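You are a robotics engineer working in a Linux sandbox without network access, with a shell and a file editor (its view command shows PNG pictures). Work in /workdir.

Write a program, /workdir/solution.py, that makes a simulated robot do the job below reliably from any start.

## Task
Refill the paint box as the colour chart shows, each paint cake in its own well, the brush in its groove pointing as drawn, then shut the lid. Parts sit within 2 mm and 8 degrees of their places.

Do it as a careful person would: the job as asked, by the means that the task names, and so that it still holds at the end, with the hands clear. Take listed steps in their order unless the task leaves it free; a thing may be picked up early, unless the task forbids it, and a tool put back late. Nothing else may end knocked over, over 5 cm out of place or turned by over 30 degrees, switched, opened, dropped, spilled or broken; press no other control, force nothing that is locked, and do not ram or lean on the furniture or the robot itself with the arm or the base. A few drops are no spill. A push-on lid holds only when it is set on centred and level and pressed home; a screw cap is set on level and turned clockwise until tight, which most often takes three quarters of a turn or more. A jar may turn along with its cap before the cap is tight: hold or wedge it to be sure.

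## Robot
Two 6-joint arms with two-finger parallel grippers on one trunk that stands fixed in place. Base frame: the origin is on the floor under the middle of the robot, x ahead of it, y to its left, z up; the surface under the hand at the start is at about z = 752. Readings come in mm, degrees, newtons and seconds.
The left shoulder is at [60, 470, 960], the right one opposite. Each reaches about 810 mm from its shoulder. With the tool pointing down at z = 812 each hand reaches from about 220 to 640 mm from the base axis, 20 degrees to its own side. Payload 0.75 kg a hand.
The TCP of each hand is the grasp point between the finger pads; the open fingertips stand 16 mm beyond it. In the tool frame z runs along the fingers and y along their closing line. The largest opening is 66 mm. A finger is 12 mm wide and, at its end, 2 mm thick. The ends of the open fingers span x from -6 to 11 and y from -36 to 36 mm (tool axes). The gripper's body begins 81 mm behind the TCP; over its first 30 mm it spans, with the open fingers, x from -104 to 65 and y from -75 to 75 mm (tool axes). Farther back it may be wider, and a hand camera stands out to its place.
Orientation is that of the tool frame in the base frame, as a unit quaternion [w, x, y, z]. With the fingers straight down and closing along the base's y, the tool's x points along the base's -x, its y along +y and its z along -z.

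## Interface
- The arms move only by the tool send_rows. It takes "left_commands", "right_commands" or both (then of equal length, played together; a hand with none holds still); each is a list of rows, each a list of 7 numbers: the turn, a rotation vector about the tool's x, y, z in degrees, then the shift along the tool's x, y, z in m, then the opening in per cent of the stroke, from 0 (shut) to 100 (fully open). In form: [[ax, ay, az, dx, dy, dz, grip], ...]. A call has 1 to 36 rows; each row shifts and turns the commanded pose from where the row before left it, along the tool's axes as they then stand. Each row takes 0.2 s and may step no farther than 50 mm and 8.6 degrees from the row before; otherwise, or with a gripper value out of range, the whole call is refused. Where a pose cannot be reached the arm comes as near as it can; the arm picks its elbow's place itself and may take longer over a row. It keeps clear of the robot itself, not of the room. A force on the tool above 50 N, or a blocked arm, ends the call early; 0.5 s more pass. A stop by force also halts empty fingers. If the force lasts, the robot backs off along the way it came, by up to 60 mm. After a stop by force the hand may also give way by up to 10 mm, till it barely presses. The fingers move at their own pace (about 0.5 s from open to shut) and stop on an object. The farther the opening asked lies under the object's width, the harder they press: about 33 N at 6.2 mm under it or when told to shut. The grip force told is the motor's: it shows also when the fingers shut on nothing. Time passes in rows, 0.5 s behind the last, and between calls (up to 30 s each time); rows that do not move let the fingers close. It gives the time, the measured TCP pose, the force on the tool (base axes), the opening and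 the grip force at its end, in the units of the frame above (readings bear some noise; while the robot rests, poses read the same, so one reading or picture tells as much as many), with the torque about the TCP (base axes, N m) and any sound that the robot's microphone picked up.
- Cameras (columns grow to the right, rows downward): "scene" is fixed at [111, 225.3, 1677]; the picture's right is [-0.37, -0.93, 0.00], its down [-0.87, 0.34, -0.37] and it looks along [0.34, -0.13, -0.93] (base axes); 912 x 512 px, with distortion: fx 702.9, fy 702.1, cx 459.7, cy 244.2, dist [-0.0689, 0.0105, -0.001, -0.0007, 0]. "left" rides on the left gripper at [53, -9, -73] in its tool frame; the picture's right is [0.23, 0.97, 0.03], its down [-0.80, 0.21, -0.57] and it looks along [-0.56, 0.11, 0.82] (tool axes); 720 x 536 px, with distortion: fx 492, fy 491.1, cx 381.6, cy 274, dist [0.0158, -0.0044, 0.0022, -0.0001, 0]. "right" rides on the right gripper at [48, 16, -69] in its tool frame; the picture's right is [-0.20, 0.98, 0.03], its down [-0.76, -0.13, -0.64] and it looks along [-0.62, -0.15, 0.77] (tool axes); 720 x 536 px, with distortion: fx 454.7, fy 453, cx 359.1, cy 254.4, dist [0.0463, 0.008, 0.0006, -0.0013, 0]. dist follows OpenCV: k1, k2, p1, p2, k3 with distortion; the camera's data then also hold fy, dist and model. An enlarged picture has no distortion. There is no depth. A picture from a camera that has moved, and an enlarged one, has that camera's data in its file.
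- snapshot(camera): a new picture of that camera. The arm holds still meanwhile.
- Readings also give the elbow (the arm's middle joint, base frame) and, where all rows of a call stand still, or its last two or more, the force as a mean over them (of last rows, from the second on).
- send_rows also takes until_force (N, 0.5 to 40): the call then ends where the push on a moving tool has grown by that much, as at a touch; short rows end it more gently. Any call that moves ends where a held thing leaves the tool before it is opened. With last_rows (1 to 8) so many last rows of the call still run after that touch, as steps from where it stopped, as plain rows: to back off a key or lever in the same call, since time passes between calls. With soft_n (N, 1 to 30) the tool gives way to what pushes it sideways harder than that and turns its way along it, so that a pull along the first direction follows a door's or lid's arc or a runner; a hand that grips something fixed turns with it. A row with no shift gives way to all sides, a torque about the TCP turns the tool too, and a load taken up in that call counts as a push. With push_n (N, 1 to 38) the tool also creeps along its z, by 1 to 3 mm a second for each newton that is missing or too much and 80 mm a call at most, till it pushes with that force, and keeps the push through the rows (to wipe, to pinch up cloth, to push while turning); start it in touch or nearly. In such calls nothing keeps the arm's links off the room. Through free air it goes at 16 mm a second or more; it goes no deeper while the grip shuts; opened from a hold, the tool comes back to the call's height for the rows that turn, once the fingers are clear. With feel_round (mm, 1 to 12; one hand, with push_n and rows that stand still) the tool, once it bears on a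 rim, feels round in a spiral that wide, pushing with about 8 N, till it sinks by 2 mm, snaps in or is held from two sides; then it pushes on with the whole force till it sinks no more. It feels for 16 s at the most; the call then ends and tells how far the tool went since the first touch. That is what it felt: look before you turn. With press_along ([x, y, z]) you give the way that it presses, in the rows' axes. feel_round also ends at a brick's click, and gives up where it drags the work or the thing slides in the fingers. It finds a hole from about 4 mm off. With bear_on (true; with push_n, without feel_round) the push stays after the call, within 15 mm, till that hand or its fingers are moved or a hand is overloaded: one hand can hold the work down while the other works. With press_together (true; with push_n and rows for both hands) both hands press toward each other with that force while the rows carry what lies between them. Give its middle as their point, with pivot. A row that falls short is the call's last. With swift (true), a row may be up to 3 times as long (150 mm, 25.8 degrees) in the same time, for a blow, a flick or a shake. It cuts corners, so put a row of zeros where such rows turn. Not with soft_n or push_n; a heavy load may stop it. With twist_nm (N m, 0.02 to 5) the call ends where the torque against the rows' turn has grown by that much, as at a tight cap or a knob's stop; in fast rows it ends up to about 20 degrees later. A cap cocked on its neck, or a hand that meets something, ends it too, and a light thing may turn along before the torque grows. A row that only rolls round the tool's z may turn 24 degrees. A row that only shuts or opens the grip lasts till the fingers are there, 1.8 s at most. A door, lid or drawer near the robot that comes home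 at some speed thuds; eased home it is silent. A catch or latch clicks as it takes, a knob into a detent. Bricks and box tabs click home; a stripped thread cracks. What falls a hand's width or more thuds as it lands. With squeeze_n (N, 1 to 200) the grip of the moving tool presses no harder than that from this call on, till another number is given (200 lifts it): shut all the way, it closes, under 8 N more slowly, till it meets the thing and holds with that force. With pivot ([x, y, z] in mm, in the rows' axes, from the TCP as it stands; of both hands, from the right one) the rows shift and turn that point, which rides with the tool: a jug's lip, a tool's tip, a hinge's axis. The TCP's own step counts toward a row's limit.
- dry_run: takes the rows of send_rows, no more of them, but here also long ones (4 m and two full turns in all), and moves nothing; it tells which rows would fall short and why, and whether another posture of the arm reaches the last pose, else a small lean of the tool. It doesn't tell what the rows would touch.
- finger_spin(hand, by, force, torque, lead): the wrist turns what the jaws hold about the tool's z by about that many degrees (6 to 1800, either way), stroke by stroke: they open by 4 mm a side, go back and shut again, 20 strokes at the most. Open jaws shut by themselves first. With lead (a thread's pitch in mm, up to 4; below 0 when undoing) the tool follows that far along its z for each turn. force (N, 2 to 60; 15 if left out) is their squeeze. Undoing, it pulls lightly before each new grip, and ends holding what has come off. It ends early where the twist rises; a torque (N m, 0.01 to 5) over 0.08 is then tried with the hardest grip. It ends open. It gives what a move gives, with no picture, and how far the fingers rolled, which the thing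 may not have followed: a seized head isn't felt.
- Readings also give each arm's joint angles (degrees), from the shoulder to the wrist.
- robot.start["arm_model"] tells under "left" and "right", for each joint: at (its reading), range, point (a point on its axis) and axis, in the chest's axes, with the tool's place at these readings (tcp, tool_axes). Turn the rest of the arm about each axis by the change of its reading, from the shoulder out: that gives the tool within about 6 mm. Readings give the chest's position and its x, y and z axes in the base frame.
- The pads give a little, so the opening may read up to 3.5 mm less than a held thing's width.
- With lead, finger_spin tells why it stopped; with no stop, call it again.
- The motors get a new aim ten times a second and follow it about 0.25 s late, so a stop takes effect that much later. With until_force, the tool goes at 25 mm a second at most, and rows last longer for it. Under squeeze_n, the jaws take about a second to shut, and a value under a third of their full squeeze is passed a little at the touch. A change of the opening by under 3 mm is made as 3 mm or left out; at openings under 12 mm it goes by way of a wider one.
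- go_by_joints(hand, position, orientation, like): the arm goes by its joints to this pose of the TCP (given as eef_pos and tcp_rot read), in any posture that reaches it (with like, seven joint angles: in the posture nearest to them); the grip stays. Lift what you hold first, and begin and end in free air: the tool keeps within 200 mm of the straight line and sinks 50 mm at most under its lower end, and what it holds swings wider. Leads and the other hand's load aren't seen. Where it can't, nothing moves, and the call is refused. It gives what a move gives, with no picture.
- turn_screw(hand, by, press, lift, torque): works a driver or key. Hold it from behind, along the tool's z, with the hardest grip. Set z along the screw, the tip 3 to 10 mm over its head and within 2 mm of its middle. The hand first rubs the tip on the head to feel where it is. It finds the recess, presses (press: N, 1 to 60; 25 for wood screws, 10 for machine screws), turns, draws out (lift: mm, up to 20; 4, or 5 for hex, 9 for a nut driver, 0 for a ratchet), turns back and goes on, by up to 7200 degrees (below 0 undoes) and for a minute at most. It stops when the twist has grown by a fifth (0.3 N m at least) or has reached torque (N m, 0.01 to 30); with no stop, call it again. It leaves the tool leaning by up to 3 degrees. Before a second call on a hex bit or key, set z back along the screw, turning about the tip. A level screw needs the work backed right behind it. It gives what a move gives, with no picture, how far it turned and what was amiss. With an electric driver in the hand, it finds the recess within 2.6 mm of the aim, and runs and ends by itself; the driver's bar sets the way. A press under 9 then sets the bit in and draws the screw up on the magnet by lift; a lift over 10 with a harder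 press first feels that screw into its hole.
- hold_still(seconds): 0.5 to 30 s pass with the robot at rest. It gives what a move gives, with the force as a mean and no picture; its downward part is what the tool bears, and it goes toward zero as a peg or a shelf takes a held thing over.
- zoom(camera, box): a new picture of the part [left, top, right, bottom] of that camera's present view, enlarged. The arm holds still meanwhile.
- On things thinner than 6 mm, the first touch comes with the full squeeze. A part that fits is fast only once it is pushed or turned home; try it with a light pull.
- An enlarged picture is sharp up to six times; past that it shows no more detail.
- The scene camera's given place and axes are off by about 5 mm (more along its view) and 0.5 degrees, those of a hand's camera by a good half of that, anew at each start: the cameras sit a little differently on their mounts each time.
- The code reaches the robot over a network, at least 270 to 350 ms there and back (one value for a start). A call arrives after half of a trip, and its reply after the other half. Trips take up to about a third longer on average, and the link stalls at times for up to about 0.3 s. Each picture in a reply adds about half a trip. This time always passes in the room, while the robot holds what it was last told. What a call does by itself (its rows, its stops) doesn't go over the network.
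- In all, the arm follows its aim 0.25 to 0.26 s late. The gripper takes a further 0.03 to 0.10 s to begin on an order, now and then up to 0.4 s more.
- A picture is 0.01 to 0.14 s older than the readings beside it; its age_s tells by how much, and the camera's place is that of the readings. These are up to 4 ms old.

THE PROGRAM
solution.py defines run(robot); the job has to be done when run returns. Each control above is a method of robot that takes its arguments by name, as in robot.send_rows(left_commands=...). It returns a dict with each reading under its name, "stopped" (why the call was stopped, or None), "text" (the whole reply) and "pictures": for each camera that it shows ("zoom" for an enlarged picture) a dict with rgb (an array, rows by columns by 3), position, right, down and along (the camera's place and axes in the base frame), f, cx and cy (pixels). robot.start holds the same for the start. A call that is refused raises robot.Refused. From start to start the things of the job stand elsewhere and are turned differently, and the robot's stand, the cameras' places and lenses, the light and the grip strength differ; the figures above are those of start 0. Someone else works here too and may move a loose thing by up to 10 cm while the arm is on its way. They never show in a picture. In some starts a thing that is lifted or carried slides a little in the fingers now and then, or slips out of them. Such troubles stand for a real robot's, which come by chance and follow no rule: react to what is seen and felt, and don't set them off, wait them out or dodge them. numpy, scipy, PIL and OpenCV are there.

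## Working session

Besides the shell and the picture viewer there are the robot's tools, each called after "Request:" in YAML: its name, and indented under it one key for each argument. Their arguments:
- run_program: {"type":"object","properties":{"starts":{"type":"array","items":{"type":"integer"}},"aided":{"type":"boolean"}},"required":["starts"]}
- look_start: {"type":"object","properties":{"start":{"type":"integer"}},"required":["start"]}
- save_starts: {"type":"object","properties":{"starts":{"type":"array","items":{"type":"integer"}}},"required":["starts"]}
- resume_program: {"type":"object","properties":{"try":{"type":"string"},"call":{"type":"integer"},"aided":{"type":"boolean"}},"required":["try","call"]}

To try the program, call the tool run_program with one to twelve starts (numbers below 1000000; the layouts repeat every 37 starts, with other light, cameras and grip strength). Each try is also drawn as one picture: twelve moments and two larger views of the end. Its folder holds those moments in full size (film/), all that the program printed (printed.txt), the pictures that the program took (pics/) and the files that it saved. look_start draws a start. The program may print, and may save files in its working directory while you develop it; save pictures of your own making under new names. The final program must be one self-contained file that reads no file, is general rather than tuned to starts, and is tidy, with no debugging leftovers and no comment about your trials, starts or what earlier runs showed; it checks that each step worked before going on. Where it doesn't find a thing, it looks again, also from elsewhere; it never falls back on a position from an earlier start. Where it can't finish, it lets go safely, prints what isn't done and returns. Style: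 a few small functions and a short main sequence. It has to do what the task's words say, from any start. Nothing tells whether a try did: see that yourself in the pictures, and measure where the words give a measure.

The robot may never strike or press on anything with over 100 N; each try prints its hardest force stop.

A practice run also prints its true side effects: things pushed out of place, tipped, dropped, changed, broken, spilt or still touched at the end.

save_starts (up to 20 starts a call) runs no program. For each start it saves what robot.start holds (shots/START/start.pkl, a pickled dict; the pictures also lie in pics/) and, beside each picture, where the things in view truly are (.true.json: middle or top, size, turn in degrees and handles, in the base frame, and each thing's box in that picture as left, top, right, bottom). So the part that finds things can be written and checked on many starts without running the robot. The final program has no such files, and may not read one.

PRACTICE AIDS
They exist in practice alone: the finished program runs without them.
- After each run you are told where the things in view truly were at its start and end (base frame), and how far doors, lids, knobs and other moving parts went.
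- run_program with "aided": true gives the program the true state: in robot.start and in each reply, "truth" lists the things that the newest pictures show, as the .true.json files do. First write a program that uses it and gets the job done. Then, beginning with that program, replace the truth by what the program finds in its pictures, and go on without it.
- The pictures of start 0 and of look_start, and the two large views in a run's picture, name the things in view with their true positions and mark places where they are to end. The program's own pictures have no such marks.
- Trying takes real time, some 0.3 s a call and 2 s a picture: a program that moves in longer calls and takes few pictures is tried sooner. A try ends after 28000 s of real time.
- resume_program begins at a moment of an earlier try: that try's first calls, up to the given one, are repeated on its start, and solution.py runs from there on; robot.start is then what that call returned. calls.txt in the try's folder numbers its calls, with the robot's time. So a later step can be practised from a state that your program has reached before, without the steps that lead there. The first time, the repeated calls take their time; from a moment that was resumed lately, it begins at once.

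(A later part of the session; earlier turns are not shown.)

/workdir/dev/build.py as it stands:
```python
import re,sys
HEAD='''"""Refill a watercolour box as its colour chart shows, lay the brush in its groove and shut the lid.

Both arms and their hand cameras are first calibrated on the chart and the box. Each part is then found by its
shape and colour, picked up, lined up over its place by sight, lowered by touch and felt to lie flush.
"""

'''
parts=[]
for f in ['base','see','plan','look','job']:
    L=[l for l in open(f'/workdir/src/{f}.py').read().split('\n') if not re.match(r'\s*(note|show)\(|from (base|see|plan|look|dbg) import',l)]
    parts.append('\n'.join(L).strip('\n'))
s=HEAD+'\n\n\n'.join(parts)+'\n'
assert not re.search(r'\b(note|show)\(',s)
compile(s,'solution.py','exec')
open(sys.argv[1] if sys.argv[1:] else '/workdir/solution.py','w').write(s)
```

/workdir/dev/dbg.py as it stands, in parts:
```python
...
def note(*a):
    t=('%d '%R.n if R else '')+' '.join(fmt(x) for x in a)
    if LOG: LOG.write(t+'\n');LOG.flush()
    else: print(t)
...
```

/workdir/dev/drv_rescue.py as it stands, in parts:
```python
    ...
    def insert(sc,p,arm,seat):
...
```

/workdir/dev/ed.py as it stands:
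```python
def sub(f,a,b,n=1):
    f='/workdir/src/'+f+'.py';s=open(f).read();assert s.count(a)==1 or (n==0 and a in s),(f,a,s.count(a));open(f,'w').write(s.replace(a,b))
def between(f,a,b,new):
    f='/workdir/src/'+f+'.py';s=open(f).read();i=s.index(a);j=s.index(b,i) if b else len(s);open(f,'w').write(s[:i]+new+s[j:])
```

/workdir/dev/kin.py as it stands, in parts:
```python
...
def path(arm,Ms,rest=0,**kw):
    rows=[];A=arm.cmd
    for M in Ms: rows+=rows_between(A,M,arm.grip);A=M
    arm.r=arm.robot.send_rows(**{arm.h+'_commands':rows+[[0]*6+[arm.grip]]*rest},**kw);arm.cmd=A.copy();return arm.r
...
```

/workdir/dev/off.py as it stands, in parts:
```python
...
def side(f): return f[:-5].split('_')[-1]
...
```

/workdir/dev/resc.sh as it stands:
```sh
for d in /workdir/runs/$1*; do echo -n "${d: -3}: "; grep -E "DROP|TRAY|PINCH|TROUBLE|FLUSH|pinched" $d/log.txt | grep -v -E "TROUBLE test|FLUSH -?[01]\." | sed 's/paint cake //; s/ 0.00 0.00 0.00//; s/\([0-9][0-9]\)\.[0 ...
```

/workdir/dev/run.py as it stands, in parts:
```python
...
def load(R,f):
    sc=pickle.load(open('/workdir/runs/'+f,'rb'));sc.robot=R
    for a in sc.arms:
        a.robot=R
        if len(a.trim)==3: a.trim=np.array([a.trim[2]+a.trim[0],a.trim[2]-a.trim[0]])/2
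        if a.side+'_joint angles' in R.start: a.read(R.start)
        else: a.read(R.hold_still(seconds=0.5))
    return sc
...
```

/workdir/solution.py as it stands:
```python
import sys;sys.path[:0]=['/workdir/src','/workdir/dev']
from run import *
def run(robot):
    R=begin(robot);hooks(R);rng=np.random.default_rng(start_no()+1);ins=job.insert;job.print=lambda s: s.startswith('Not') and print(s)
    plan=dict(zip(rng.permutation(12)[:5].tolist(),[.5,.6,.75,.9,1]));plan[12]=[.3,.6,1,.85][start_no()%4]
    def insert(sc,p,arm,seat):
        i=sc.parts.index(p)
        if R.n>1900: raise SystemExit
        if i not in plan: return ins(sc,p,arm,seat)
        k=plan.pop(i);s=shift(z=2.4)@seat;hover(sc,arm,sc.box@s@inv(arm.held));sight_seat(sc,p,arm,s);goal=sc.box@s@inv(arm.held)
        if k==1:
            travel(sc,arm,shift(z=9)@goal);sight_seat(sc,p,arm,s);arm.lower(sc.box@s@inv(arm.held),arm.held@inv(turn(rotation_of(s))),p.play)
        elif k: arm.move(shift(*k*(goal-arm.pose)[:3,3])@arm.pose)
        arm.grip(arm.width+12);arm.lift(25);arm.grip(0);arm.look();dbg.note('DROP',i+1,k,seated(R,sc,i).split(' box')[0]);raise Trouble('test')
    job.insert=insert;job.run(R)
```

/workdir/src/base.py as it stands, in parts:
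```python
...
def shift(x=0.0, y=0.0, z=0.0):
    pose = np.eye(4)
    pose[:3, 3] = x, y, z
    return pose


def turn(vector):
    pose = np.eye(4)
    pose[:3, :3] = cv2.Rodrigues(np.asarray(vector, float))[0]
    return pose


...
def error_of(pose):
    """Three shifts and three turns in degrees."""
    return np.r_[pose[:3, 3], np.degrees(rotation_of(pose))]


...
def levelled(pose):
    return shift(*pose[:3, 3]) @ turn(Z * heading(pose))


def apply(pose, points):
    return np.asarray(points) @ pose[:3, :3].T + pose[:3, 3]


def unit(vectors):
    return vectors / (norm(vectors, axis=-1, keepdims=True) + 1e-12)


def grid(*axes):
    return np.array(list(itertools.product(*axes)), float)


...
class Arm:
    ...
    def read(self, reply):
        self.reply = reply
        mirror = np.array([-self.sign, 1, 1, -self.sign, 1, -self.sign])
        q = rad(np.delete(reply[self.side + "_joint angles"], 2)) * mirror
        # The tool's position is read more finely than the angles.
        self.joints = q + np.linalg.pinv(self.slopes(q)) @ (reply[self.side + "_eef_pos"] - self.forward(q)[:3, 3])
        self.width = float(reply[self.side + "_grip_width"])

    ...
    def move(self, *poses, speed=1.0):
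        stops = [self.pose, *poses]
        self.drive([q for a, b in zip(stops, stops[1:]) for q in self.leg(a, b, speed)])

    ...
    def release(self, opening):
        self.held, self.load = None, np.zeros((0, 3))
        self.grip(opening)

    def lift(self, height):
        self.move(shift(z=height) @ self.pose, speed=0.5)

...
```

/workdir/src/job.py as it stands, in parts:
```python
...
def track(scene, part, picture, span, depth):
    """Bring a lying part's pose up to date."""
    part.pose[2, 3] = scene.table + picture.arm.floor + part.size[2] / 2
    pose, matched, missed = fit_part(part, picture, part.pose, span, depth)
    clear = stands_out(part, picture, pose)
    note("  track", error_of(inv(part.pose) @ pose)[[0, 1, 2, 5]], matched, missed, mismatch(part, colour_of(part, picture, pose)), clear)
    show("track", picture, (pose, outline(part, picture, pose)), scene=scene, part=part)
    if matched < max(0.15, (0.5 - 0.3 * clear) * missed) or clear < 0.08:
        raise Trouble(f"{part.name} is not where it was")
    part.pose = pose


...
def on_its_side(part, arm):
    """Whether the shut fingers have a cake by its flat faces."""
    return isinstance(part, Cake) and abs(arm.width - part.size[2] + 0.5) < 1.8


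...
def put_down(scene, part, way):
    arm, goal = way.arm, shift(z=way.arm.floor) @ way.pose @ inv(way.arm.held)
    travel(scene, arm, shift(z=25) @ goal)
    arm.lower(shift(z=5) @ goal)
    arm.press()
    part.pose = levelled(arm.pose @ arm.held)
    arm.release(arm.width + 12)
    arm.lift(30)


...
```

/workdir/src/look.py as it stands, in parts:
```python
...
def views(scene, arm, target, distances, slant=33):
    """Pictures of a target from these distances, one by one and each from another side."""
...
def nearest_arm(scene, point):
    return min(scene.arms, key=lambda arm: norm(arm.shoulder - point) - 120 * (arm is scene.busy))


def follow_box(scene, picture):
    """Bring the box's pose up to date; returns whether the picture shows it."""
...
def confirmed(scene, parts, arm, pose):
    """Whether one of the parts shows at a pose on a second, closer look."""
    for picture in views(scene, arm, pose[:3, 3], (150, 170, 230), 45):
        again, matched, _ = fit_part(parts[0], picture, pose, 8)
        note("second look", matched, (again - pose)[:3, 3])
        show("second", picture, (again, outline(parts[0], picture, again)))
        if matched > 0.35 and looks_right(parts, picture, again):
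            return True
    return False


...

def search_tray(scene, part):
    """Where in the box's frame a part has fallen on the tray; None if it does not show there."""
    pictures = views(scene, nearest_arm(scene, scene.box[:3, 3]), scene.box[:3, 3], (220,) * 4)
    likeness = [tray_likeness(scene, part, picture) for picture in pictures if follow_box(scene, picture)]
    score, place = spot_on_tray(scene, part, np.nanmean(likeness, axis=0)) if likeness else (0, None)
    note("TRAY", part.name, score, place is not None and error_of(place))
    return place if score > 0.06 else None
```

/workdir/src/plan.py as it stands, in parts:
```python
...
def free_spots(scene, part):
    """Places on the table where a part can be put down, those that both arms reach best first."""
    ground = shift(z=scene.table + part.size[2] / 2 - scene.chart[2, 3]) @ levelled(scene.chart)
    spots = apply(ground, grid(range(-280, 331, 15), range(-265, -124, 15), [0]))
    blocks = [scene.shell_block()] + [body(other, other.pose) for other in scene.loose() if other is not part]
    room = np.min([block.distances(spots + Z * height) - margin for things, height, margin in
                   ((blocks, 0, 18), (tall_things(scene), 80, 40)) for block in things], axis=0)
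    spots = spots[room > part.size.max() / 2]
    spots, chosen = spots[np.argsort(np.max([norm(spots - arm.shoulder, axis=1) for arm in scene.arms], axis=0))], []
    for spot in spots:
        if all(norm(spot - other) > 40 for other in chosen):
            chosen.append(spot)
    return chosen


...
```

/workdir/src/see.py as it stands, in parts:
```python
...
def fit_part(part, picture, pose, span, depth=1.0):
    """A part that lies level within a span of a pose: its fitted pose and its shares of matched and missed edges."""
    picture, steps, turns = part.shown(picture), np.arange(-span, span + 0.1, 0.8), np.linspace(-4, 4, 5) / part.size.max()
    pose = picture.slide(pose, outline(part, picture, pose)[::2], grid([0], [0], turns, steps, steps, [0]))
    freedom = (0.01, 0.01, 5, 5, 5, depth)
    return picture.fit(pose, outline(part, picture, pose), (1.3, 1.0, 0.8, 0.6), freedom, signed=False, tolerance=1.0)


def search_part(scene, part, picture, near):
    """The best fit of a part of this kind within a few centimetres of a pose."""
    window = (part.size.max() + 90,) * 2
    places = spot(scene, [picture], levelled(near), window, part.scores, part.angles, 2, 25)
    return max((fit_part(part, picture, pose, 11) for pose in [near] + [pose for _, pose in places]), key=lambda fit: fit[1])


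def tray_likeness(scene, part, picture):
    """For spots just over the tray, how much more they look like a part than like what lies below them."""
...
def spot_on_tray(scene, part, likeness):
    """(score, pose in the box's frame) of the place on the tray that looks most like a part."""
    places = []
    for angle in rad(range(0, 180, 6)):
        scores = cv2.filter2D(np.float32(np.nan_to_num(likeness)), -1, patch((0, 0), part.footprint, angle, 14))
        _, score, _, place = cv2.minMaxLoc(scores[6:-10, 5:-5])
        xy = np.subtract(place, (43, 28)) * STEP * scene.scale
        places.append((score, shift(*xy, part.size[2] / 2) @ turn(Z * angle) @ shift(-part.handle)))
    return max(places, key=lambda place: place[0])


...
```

```bash
cd /workdir; python - <<'E'
import sys;sys.path.insert(0,'dev')
from ed import *
sub('see','''def search_part(''','''def fit_lying(part, picture, pose, span, depth=1.0):
    """The same for a part on the table, where a cake may also lie on its side."""
    fit = fit_part(part, picture, pose, span, depth)
    if isinstance(part, Cake) and fit[1] < 0.5:
        rolled, higher = copy.copy(part), shift(z=(part.size[0] - part.size[2]) / 2)
        rolled.size = part.size[::-1]
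        pose, matched, missed = fit_part(rolled, picture, higher @ pose, span, depth)
        if matched > fit[1] + 0.2:
            return inv(higher) @ pose, matched, missed
    return fit


def search_part(''')
sub('see','return max((fit_part(part, picture, pose, 11)','return max((fit_lying(part, picture, pose, 11)')
sub('look','again, matched, _ = fit_part(','again, matched, _ = fit_lying(')
sub('job','pose, matched, missed = fit_part(part, picture, part.pose','pose, matched, missed = fit_lying(part, picture, part.pose')
sub('job','''    part.pose = levelled(arm.pose @ arm.held)
    arm.release(arm.width + 12)
    arm.lift(30)
''','''    part.pose, topples = levelled(arm.pose @ arm.held), on_its_side(part, arm)
    arm.release(arm.width + 12)
    if topples:  # it leans on the lower finger, which has to be drawn out from under it
        part.pose, part.last_seen = None, part.pose[:3, 3]
        arm.move(shift(*-20 * unit(arm.pose[:2, 2]), 5) @ arm.pose, speed=0.2)
    arm.lift(30)
    arm.opening = OPEN
''')
sub('plan','''    spots = apply(ground, grid(range(-280, 331, 15), range(-265, -124, 15), [0]))
''','''    depths = [depth for depth in range(-265, -124, 15) if depth > TABLE_EDGE + part.size.max() / 2 + 5]
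    spots = apply(ground, grid(range(-280, 331, 15), depths, [0]))
''')
sub('see',''' @ turn(Z * angle) @ shift(-part.handle)))''',''' @ turn(Z * angle)))''')
sub('see','''of the place on the tray that looks most like a part."""''','''of the place on the tray that looks most like a part's footprint."""''')
between('look','def search_tray',None,'''def search_tray(scene, part):
    """Where in the box's frame a part has fallen on the tray; None if it does not show there."""
    likeness, seen = [], []
    for picture in views(scene, nearest_arm(scene, scene.box[:3, 3]), scene.box[:3, 3], (220,) * 4):
        if follow_box(scene, picture):
            likeness.append(tray_likeness(scene, part, picture))
            seen.append((picture, scene.box))
    score, place = spot_on_tray(scene, part, np.nanmean(likeness, axis=0)) if seen else (0, None)
    note("TRAY", part.name, score, place is not None and error_of(place))
    if score < 0.06:
        return None
    return max((place @ turn(Z * flip) @ shift(-part.handle) for flip in (0, np.pi)),
               key=lambda pose: sum(fit_part(part, picture, box @ pose, 6)[1] for picture, box in seen))
''')
E
python - <<'E'
import sys;sys.path.insert(0,'dev')
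from h import *
import json
# how far is the table's edge from the chart, and do any cakes start on their side?
n=0;c=0
for f in glob.glob('shots/*/pics/*scene*.true.json'):
    T=json.load(open(f));T=T if isinstance(T,list) else T.get('things',T)
    for t in T:
        if 'cake' in t['name']:
            n+=1;c+=abs(t.get('tilt',0)-90)<30
print(n,c)
E
grep -h "not gripped" runs/0{43,46,52,57,59,63}*/printed.txt | sort | uniq -c
```

```text
1161 0
      2 Trying again: paint cake 2 was not gripped
      1 Trying again: paint cake 3 was not gripped
      1 Trying again: paint cake 4 was not gripped
      1 Trying again: paint cake 6 was not gripped
      2 Trying again: paint cake 7 was not gripped
      1 Trying again: paint cake 8 was not gripped
      1 Trying again: paint cake 9 was not gripped
      6 Trying again: the brush was not gripped
```

Request:
run_program:
  starts: [473,480,478,484,465,457]
  aided: true

```text
start 473: the program ran to its end; ended at 2080 s after 1075 calls; force stops 0; side effects: none; picture: runs/069_start473/film.png
truly, at the start (base frame, mm): watercolour paint box middle [426.0, 271.0, 752.0], turned -168.0 degrees; light green paint cake middle [487.0, 59.0, 747.0], turned 93.0 degrees; white paint cake middle [534.0, 164.0, 747.0], turned 29.0 degrees; dark green paint cake middle [504.0, 138.0, 747.0], turned 34.0 degrees; yellow paint cake middle [526.0, -69.0, 747.0], turned 178.0 degrees; ochre paint cake middle [520.0, 21.0, 747.0], turned 110.0 degrees; scarlet paint cake middle [399.0, 84.0, 747.0], turned -180.0 degrees; light brown paint cake middle [539.0, 75.0, 747.0], turned 81.0 degrees; crimson paint cake middle [576.0, 14.0, 747.0], turned 167.0 degrees; dark brown paint cake middle [442.0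, 76.0, 747.0], turned -175.0 degrees; bright blue paint cake middle [460.0, -36.0, 747.0], turned 177.0 degrees; black paint cake middle [608.0, -17.0, 747.0], turned 95.0 degrees; dark blue paint cake middle [463.0, 126.0, 747.0], turned 49.0 degrees; pocket paintbrush middle [408.0, 416.0, 746.0], turned -117.0 degrees; paint box lid middle [411.0, 344.0, 799.0], turned to 122.0 degrees (shut 0.0, open 122.0); colour chart middle [630.0, 320.0, 879.0], turned -79.0 degrees
truly, at the end (base frame, mm): watercolour paint box middle [428.0, 269.0, 752.0], turned -164.0 degrees; paint box lid middle [428.0, 267.0, 766.0], turned to -0.0 degrees (shut 0.0, open 122.0); colour chart middle [630.0, 320.0, 879.0], turned -79.0 degrees; felt pen middle [637.0, 571.0, 751.0], turned -81.0 degrees
truly, parts that move: paint box lid turns from 0 (shut) to 122 (open) degrees: 122 at the start, -0 to 122 on the way, -0 at the end

start 480: the program ran to its end; ended at 2324 s after 1200 calls; force stops 0; side effects: pocket brush on the floor; picture: runs/069_start480/film.png
truly, at the start (base frame, mm): watercolour paint box middle [384.0, 234.0, 749.0], turned 148.0 degrees; light green paint cake middle [321.0, 11.0, 744.0], turned -92.0 degrees; white paint cake middle [334.0, 49.0, 744.0], turned 1.0 degrees; dark green paint cake middle [390.0, 62.0, 744.0], turned 178.0 degrees; yellow paint cake middle [342.0, -68.0, 744.0], turned 44.0 degrees; ochre paint cake middle [385.0, -93.0, 744.0], turned -171.0 degrees; scarlet paint cake middle [445.0, -34.0, 744.0], turned -130.0 degrees; light brown paint cake middle [295.0, 50.0, 744.0], turned -162.0 degrees; crimson paint cake middle [364.0, -28.0, 744.0], turned -167.0 degrees; dark brown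 paint cake middle [307.0, -50.0, 744.0], turned -2.0 degrees; bright blue paint cake middle [431.0, -83.0, 744.0], turned 88.0 degrees; black paint cake middle [388.0, 23.0, 744.0], turned 105.0 degrees; dark blue paint cake middle [439.0, 42.0, 744.0], turned 153.0 degrees; pocket paintbrush middle [336.0, 371.0, 743.0], turned 146.0 degrees; paint box lid middle [421.0, 294.0, 793.0], turned to 122.0 degrees (shut 0.0, open 122.0); colour chart middle [579.0, 174.0, 876.0], turned -93.0 degrees
truly, at the end (base frame, mm): watercolour paint box middle [381.0, 238.0, 749.0], turned 147.0 degrees; light green paint cake middle [335.0, 254.0, 751.0], turned -33.0 degrees; white paint cake middle [352.0, 280.0, 751.0], turned -33.0 degrees; dark green paint cake middle [351.0, 243.0, 751.0], turned 147.0 degrees; yellow paint cake middle [367.0, 269.0, 751.0], turned 147.0 degrees; ochre paint cake middle [368.0, 233.0, 751.0], turned -33.0 degrees; scarlet paint cake middle [384.0, 259.0, 751.0], turned -33.0 degrees; light brown paint cake middle [383.0, 223.0, 751.0], turned -33.0 degrees; crimson paint cake middle [400.0, 248.0, 751.0], turned -33.0 degrees; dark brown paint cake middle [400.0, 213.0, 751.0], turned 147.0 degrees; bright blue paint cake middle [417.0, 238.0, 751.0], turned 147.0 degrees; black paint cake middle [415.0, 201.0, 751.0], turned 147.0 degrees; dark blue paint cake middle [432.0, 228.0, 751.0], turned 147.0 degrees; paint box lid middle [419.0, 296.0, 793.0], turned to 122.0 degrees (shut 0.0, open 122.0); rinsing bowl middle [521.0, -406.0, 769.0], turned -76.0 degrees; sponge middle [561.0, -273.0, 758.0]
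truly, parts that move: paint box lid turns from 0 (shut) to 122 (open) degrees: 122 at the start, 122 to 122 on the way, 122 at the end
Not done: the lid stays open without the brush

start 478: the program ran to its end; ended at 1755 s after 910 calls; force stops 0; side effects: none; picture: runs/069_start478/film.png
truly, at the start (base frame, mm): watercolour paint box middle [363.0, 311.0, 761.0], turned 89.0 degrees; light green paint cake middle [391.0, 100.0, 756.0], turned 55.0 degrees; white paint cake middle [379.0, 177.0, 756.0], turned -98.0 degrees; dark green paint cake middle [435.0, 189.0, 756.0], turned 19.0 degrees; yellow paint cake middle [365.0, 9.0, 756.0], turned -124.0 degrees; ochre paint cake middle [463.0, 101.0, 756.0], turned 74.0 degrees; scarlet paint cake middle [287.0, 163.0, 756.0], turned 111.0 degrees; light brown paint cake middle [402.0, -33.0, 756.0], turned 171.0 degrees; crimson paint cake middle [415.0, 39.0, 756.0], turned -161.0 degrees; dark brown paint cake middle [503.0, 71.0, 756.0], turned -52.0 degrees; bright blue paint cake middle [350.0, 142.0, 756.0], turned 94.0 degrees; black paint cake middle [358.0, -56.0, 756.0], turned -30.0 degrees; dark blue paint cake middle [305.0, 75.0, 756.0], turned -135.0 degrees; pocket paintbrush middle [253.0, 471.0, 755.0], turned 138.0 degrees; colour chart middle [538.0, 339.0, 888.0], turned -80.0 degrees; paint box lid middle [436.0, 311.0, 808.0], turned to 122.0 degrees (shut 0.0, open 122.0)
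truly, at the end (base frame, mm): watercolour paint box middle [365.0, 312.0, 761.0], turned 93.0 degrees; paint box lid middle [363.0, 312.0, 775.0], turned to -0.0 degrees (shut 0.0, open 122.0); colour chart middle [538.0, 339.0, 888.0], turned -80.0 degrees; bauble card middle [441.0, 718.0, 753.0], turned -64.0 degrees; pencil middle [550.0, 630.0, 758.0], turned -7.0 degrees
truly, parts that move: paint box lid turns from 0 (shut) to 122 (open) degrees: 122 at the start, -0 to 122 on the way, -0 at the end

start 484: the program ran to its end; ended at 2184 s after 1149 calls; force stops 0; side effects: none; picture: runs/069_start484/film.png
truly, at the start (base frame, mm): watercolour paint box middle [366.0, 128.0, 753.0], turned 79.0 degrees; light green paint cake middle [321.0, -223.0, 748.0], turned -162.0 degrees; white paint cake middle [447.0, -246.0, 748.0], turned 102.0 degrees; dark green paint cake middle [269.0, -159.0, 748.0], turned 60.0 degrees; yellow paint cake middle [459.0, -179.0, 748.0], turned 153.0 degrees; ochre paint cake middle [392.0, -93.0, 748.0], turned -75.0 degrees; scarlet paint cake middle [346.0, -20.0, 748.0], turned -161.0 degrees; light brown paint cake middle [318.0, -158.0, 748.0], turned 134.0 degrees; crimson paint cake middle [403.0, -127.0, 748.0], turned -106.0 degrees; dark brown paint cake middle [309.0, -111.0, 748.0], turned -163.0 degrees; bright blue paint cake middle [362.0, -244.0, 748.0], turned -114.0 degrees; black paint cake middle [368.0, -141.0, 748.0], turned 40.0 degrees; dark blue paint cake middle [347.0, -67.0, 748.0], turned 13.0 degrees; pocket paintbrush middle [431.0, 294.0, 746.0], turned -20.0 degrees; paint box lid middle [438.0, 114.0, 799.0], turned to 122.0 degrees (shut 0.0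, open 122.0); colour chart middle [554.0, 61.0, 879.0], turned -95.0 degrees
truly, at the end (base frame, mm): watercolour paint box middle [356.0, 131.0, 753.0], turned 66.0 degrees; rinsing bowl middle [509.0, -526.0, 773.0], turned -66.0 degrees; sponge middle [523.0, -366.0, 762.0]; bauble card middle [560.0, 467.0, 745.0], turned -53.0 degrees; paint box lid middle [354.0, 132.0, 766.0], turned to -0.0 degrees (shut 0.0, open 122.0); fine paintbrush middle [702.0, -408.0, 834.0], turned 114.0 degrees; round paintbrush middle [712.0, -436.0, 841.0], turned -118.0 degrees; plain gift card middle [625.0, 587.0, 745.0], turned -100.0 degrees
truly, parts that move: paint box lid turns from 0 (shut) to 122 (open) degrees: 122 at the start, -0 to 122 on the way, -0 at the end

start 465: the program ran to its end; ended at 2146 s after 1053 calls; force stops 0; side effects: none; picture: runs/069_start465/film.png
truly, at the start (base frame, mm): watercolour paint box middle [413.0, 318.0, 763.0], turned -18.0 degrees; light green paint cake middle [322.0, -2.0, 758.0], turned 107.0 degrees; white paint cake middle [423.0, -46.0, 758.0], turned -92.0 degrees; dark green paint cake middle [474.0, 98.0, 758.0], turned 32.0 degrees; yellow paint cake middle [428.0, 84.0, 758.0], turned 164.0 degrees; ochre paint cake middle [348.0, 40.0, 758.0], turned 92.0 degrees; scarlet paint cake middle [346.0, -122.0, 758.0], turned 7.0 degrees; light brown paint cake middle [391.0, -95.0, 758.0], turned 8.0 degrees; crimson paint cake middle [401.0, 49.0, 758.0], turned 11.0 degrees; dark brown paint cake middle [471.0, 36.0, 758.0], turned 180.0 degrees; bright blue paint cake middle [375.0, -50.0, 758.0], turned -82.0 degrees; black paint cake middle [367.0, 86.0, 758.0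], turned -138.0 degrees; dark blue paint cake middle [463.0, -92.0, 758.0], turned 105.0 degrees; pocket paintbrush middle [386.0, 437.0, 756.0], turned 156.0 degrees; paint box lid middle [388.0, 244.0, 812.0], turned to 122.0 degrees (shut 0.0, open 122.0); colour chart middle [602.0, 212.0, 889.0], turned -94.0 degrees
truly, at the end (base frame, mm): watercolour paint box middle [414.0, 317.0, 763.0], turned -18.0 degrees; paint box lid middle [415.0, 320.0, 777.0], turned to -0.0 degrees (shut 0.0, open 122.0); rinsing bowl middle [595.0, -409.0, 783.0], turned -121.0 degrees; colour chart middle [602.0, 212.0, 889.0], turned -94.0 degrees; felt pen middle [672.0, 453.0, 761.0], turned -96.0 degrees; bauble card middle [633.0, 611.0, 754.0], turned -118.0 degrees
truly, parts that move: paint box lid turns from 0 (shut) to 122 (open) degrees: 122 at the start, -0 to 122 on the way, -0 at the end

start 457: the program ran to its end; ended at 1996 s after 1042 calls; force stops 0; side effects: none; picture: runs/069_start457/film.png
truly, at the start (base frame, mm): watercolour paint box middle [388.0, 144.0, 762.0], turned -159.0 degrees; light green paint cake middle [504.0, -155.0, 757.0], turned 10.0 degrees; white paint cake middle [453.0, 37.0, 757.0], turned 92.0 degrees; dark green paint cake middle [379.0, -228.0, 757.0], turned 81.0 degrees; yellow paint cake middle [342.0, -97.0, 757.0], turned 163.0 degrees; ochre paint cake middle [371.0, -59.0, 757.0], turned 33.0 degrees; scarlet paint cake middle [372.0, 9.0, 757.0], turned -59.0 degrees; light brown paint cake middle [332.0, 24.0, 757.0], turned 156.0 degrees; crimson paint cake middle [377.0, -154.0, 757.0], turned -149.0 degrees; dark brown paint cake middle [468.0, -137.0, 757.0], turned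 178.0 degrees; bright blue paint cake middle [496.0, -93.0, 757.0], turned 48.0 degrees; black paint cake middle [422.0, -164.0, 757.0], turned -158.0 degrees; dark blue paint cake middle [334.0, -46.0, 757.0], turned 17.0 degrees; pocket paintbrush middle [407.0, 357.0, 755.0], turned 32.0 degrees; paint box lid middle [363.0, 210.0, 806.0], turned to 122.0 degrees (shut 0.0, open 122.0); colour chart middle [591.0, 146.0, 888.0], turned -87.0 degrees
truly, at the end (base frame, mm): watercolour paint box middle [390.0, 139.0, 762.0], turned -160.0 degrees; rinsing bowl middle [604.0, -465.0, 785.0], turned -89.0 degrees; bauble card middle [593.0, 547.0, 754.0], turned -79.0 degrees; felt pen middle [632.0, 394.0, 761.0], turned -89.0 degrees; paint box lid middle [391.0, 137.0, 774.0], turned to -0.0 degrees (shut 0.0, open 122.0); pencil middle [649.0, 442.0, 758.0], turned -12.0 degrees; plain gift card middle [582.0, 669.0, 754.0], turned -91.0 degrees
truly, parts that move: paint box lid turns from 0 (shut) to 122 (open) degrees: 122 at the start, -0 to 122 on the way, -0 at the end
```

```bash
cd /workdir; bash dev/resc.sh 069 36
```

```text
457: 115 DROP 10 0.90 [0.54 -0.21 18] yaw 8 tilt 40;129 TRAY 10 0.22;139 PINCH True 6.20 0.73;380 DROP 5 0.50 [12 -11 18] yaw -3 tilt 0;394 TRAY 5 0.18;404 PINCH True 10 0.54;461 DROP 11 0.60 [8.43 -7.45 18] yaw 2 tilt 0;475 TRAY 11 0.21;484 PINCH True 10 0.24;648 DROP 7 0.75 [-0.22 3.05 15] yaw -2 tilt 18;662 TRAY 7 0.18;671 PINCH True 10 0.75;727 DROP 8 1 [-0.01 0.91 11] yaw -2 tilt 0;741 TRAY 8 0.06;810 PINCH True 0.00 0.53;952 DROP 13 0.60 [10 9.52 17] yaw 1 tilt 1;966 TRAY the brush 0.19;976 PINCH True 3.60 0.37;
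465: 94 DROP 8 1 [0.16 1.09 11] yaw -2 tilt 0;108 TRAY 8 0.07;118 PINCH True 0.00 1.09;183 DROP 12 0.60 [8.71 -5.32 20] yaw -2 tilt 0;197 TRAY 12 0.21;206 PINCH False 11 4.25;281 DROP 4 0.50 [11 -10 20] yaw 3 tilt 0;295 TRAY 4 0.24;304 PINCH True 11 1.11;428 DROP 11 0.75 [-1.30 0.30 18] yaw -90 tilt 90;442 TRAY 11 0.05;527 PINCH True 6.80 1.36;546 TRAY 11 0.03;662 DROP 5 0.90 [-1.68 0.03 14] yaw -89 tilt 90;676 TRAY 5 0.11;687 PINCH True 6.80 0.41;966 DROP 13 0.60 [1.70 9.30 18] yaw 0 tilt 0;980 TRAY the brush 0.15;991 PINCH True 4.20 0.51;
473: 238 DROP 11 0.75 [1.57 1.02 19] yaw 12 tilt 24;252 TRAY 11 0.13;261 PINCH True 6.50 0.41;373 DROP 10 0.60 [20 1.00 14] yaw -89 tilt 90;387 TRAY 10 0.13;400 PINCH True 6.50 0.49;495 DROP 9 0.90 unseen;509 TRAY 9 0.23;519 PINCH True 13 0.52;579 DROP 4 1 unseen;593 TRAY 4 0.21;602 PINCH True 0.00 1.13;705 DROP 12 0.50 unseen;719 TRAY 12 0.20;728 PINCH False 11 3.96;970 DROP 13 0.60 [7.79 7.20 18] yaw 1 tilt 0;984 TRAY the brush 0.21;994 PINCH True 4.00 0.68;
478: 188 DROP 5 0.75 [-5.66 5.18 18] yaw 39 tilt 137;202 TRAY 5 0.11;212 PINCH True 6.70 1.46;248 TROUBLE 5 was not gripped;269 TRAY 5 -0.10;302 DROP 7 0.60 unseen;316 TRAY 7 0.16;325 PINCH True 6.70 0.91;418 DROP 9 1 unseen;432 TRAY 9 0.22;441 PINCH True 0.00 0.38;473 DROP 6 0.90 unseen;487 TRAY 6 0.12;496 PINCH True 6.30 1.77;639 DROP 2 0.50 unseen;653 TRAY 2 0.24;662 PINCH True 11 0.92;853 DROP 13 1 [-0.57 0.67 14] yaw 1 tilt 0;867 TRAY the brush 0.21;877 PINCH False 0.00 3.62;
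480: 112 DROP 1 0.75 [1.61 -4.70 18] yaw 0 tilt 0;126 TRAY 1 0.18;135 PINCH True 10 0.26;378 FLUSH 3.08 0.00 [0.05 0.33 1.42];388 pinched 0.00;414 DROP 3 0.50 [22 -37 18] yaw 7 tilt 0;428 TRAY 3 0.23;438 PINCH True 10 0.83;540 DROP 11 0.90 [0.06 4.59 14] yaw 0 tilt 19;554 TRAY 11 0.04;614 PINCH True 10 0.14;683 DROP 2 0.60 [-1.03 -22 18] yaw 15 tilt 0;697 TRAY 2 0.25;708 PINCH True 10 0.84;811 DROP 5 1 [-0.73 1.09 10] yaw 0 tilt 0;825 TRAY 5 0.14;836 PINCH True 0.00 0.48;925 DROP 13 0.30 [-212 -84 -748] yaw 59 tilt 45;939 TRAY the brush -0.09;955 TROUBLE the brush is not where it was;969 TRAY the brush -0.09;986 TROUBLE the brush is not where it was;1001 TRAY the brush -0.09;1032 TROUBLE the brush was not gripped;1046 TRAY the brush -0.10;1067 TROUBLE the brush was not gripped;1081 TRAY the brush -0.10;1102 TROUBLE the brush was not gripped;1117 TRAY the brush -0.10;1167 TRAY the brush -0.11;
484: 92 DROP 3 0.50 [6.38 -10 19] yaw -1 tilt 0;106 TRAY 3 0.24;115 PINCH True 11 0.39;520 DROP 8 0.90 [-1.08 0.59 13] yaw 89 tilt 90;534 TRAY 8 0.02;589 PINCH True 6.30 0.97;609 TRAY 8 -0.06;730 DROP 7 1 [0.40 1.95 11] yaw 0 tilt 0;744 TRAY 7 0.14;754 PINCH True 0.00 0.55;809 DROP 5 0.75 [-0.39 -3.80 15] yaw -1 tilt 19;823 TRAY 5 0.07;833 PINCH True 11 1.01;887 DROP 1 0.60 [-0.17 -3.73 19] yaw 19 tilt 52;901 TRAY 1 0.09;910 PINCH True 6.30 0.77;1061 DROP 13 0.30 [29 9.99 17] yaw 0 tilt 1;1075 TRAY the brush 0.24;1084 PINCH True 4.00 0.63;
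```

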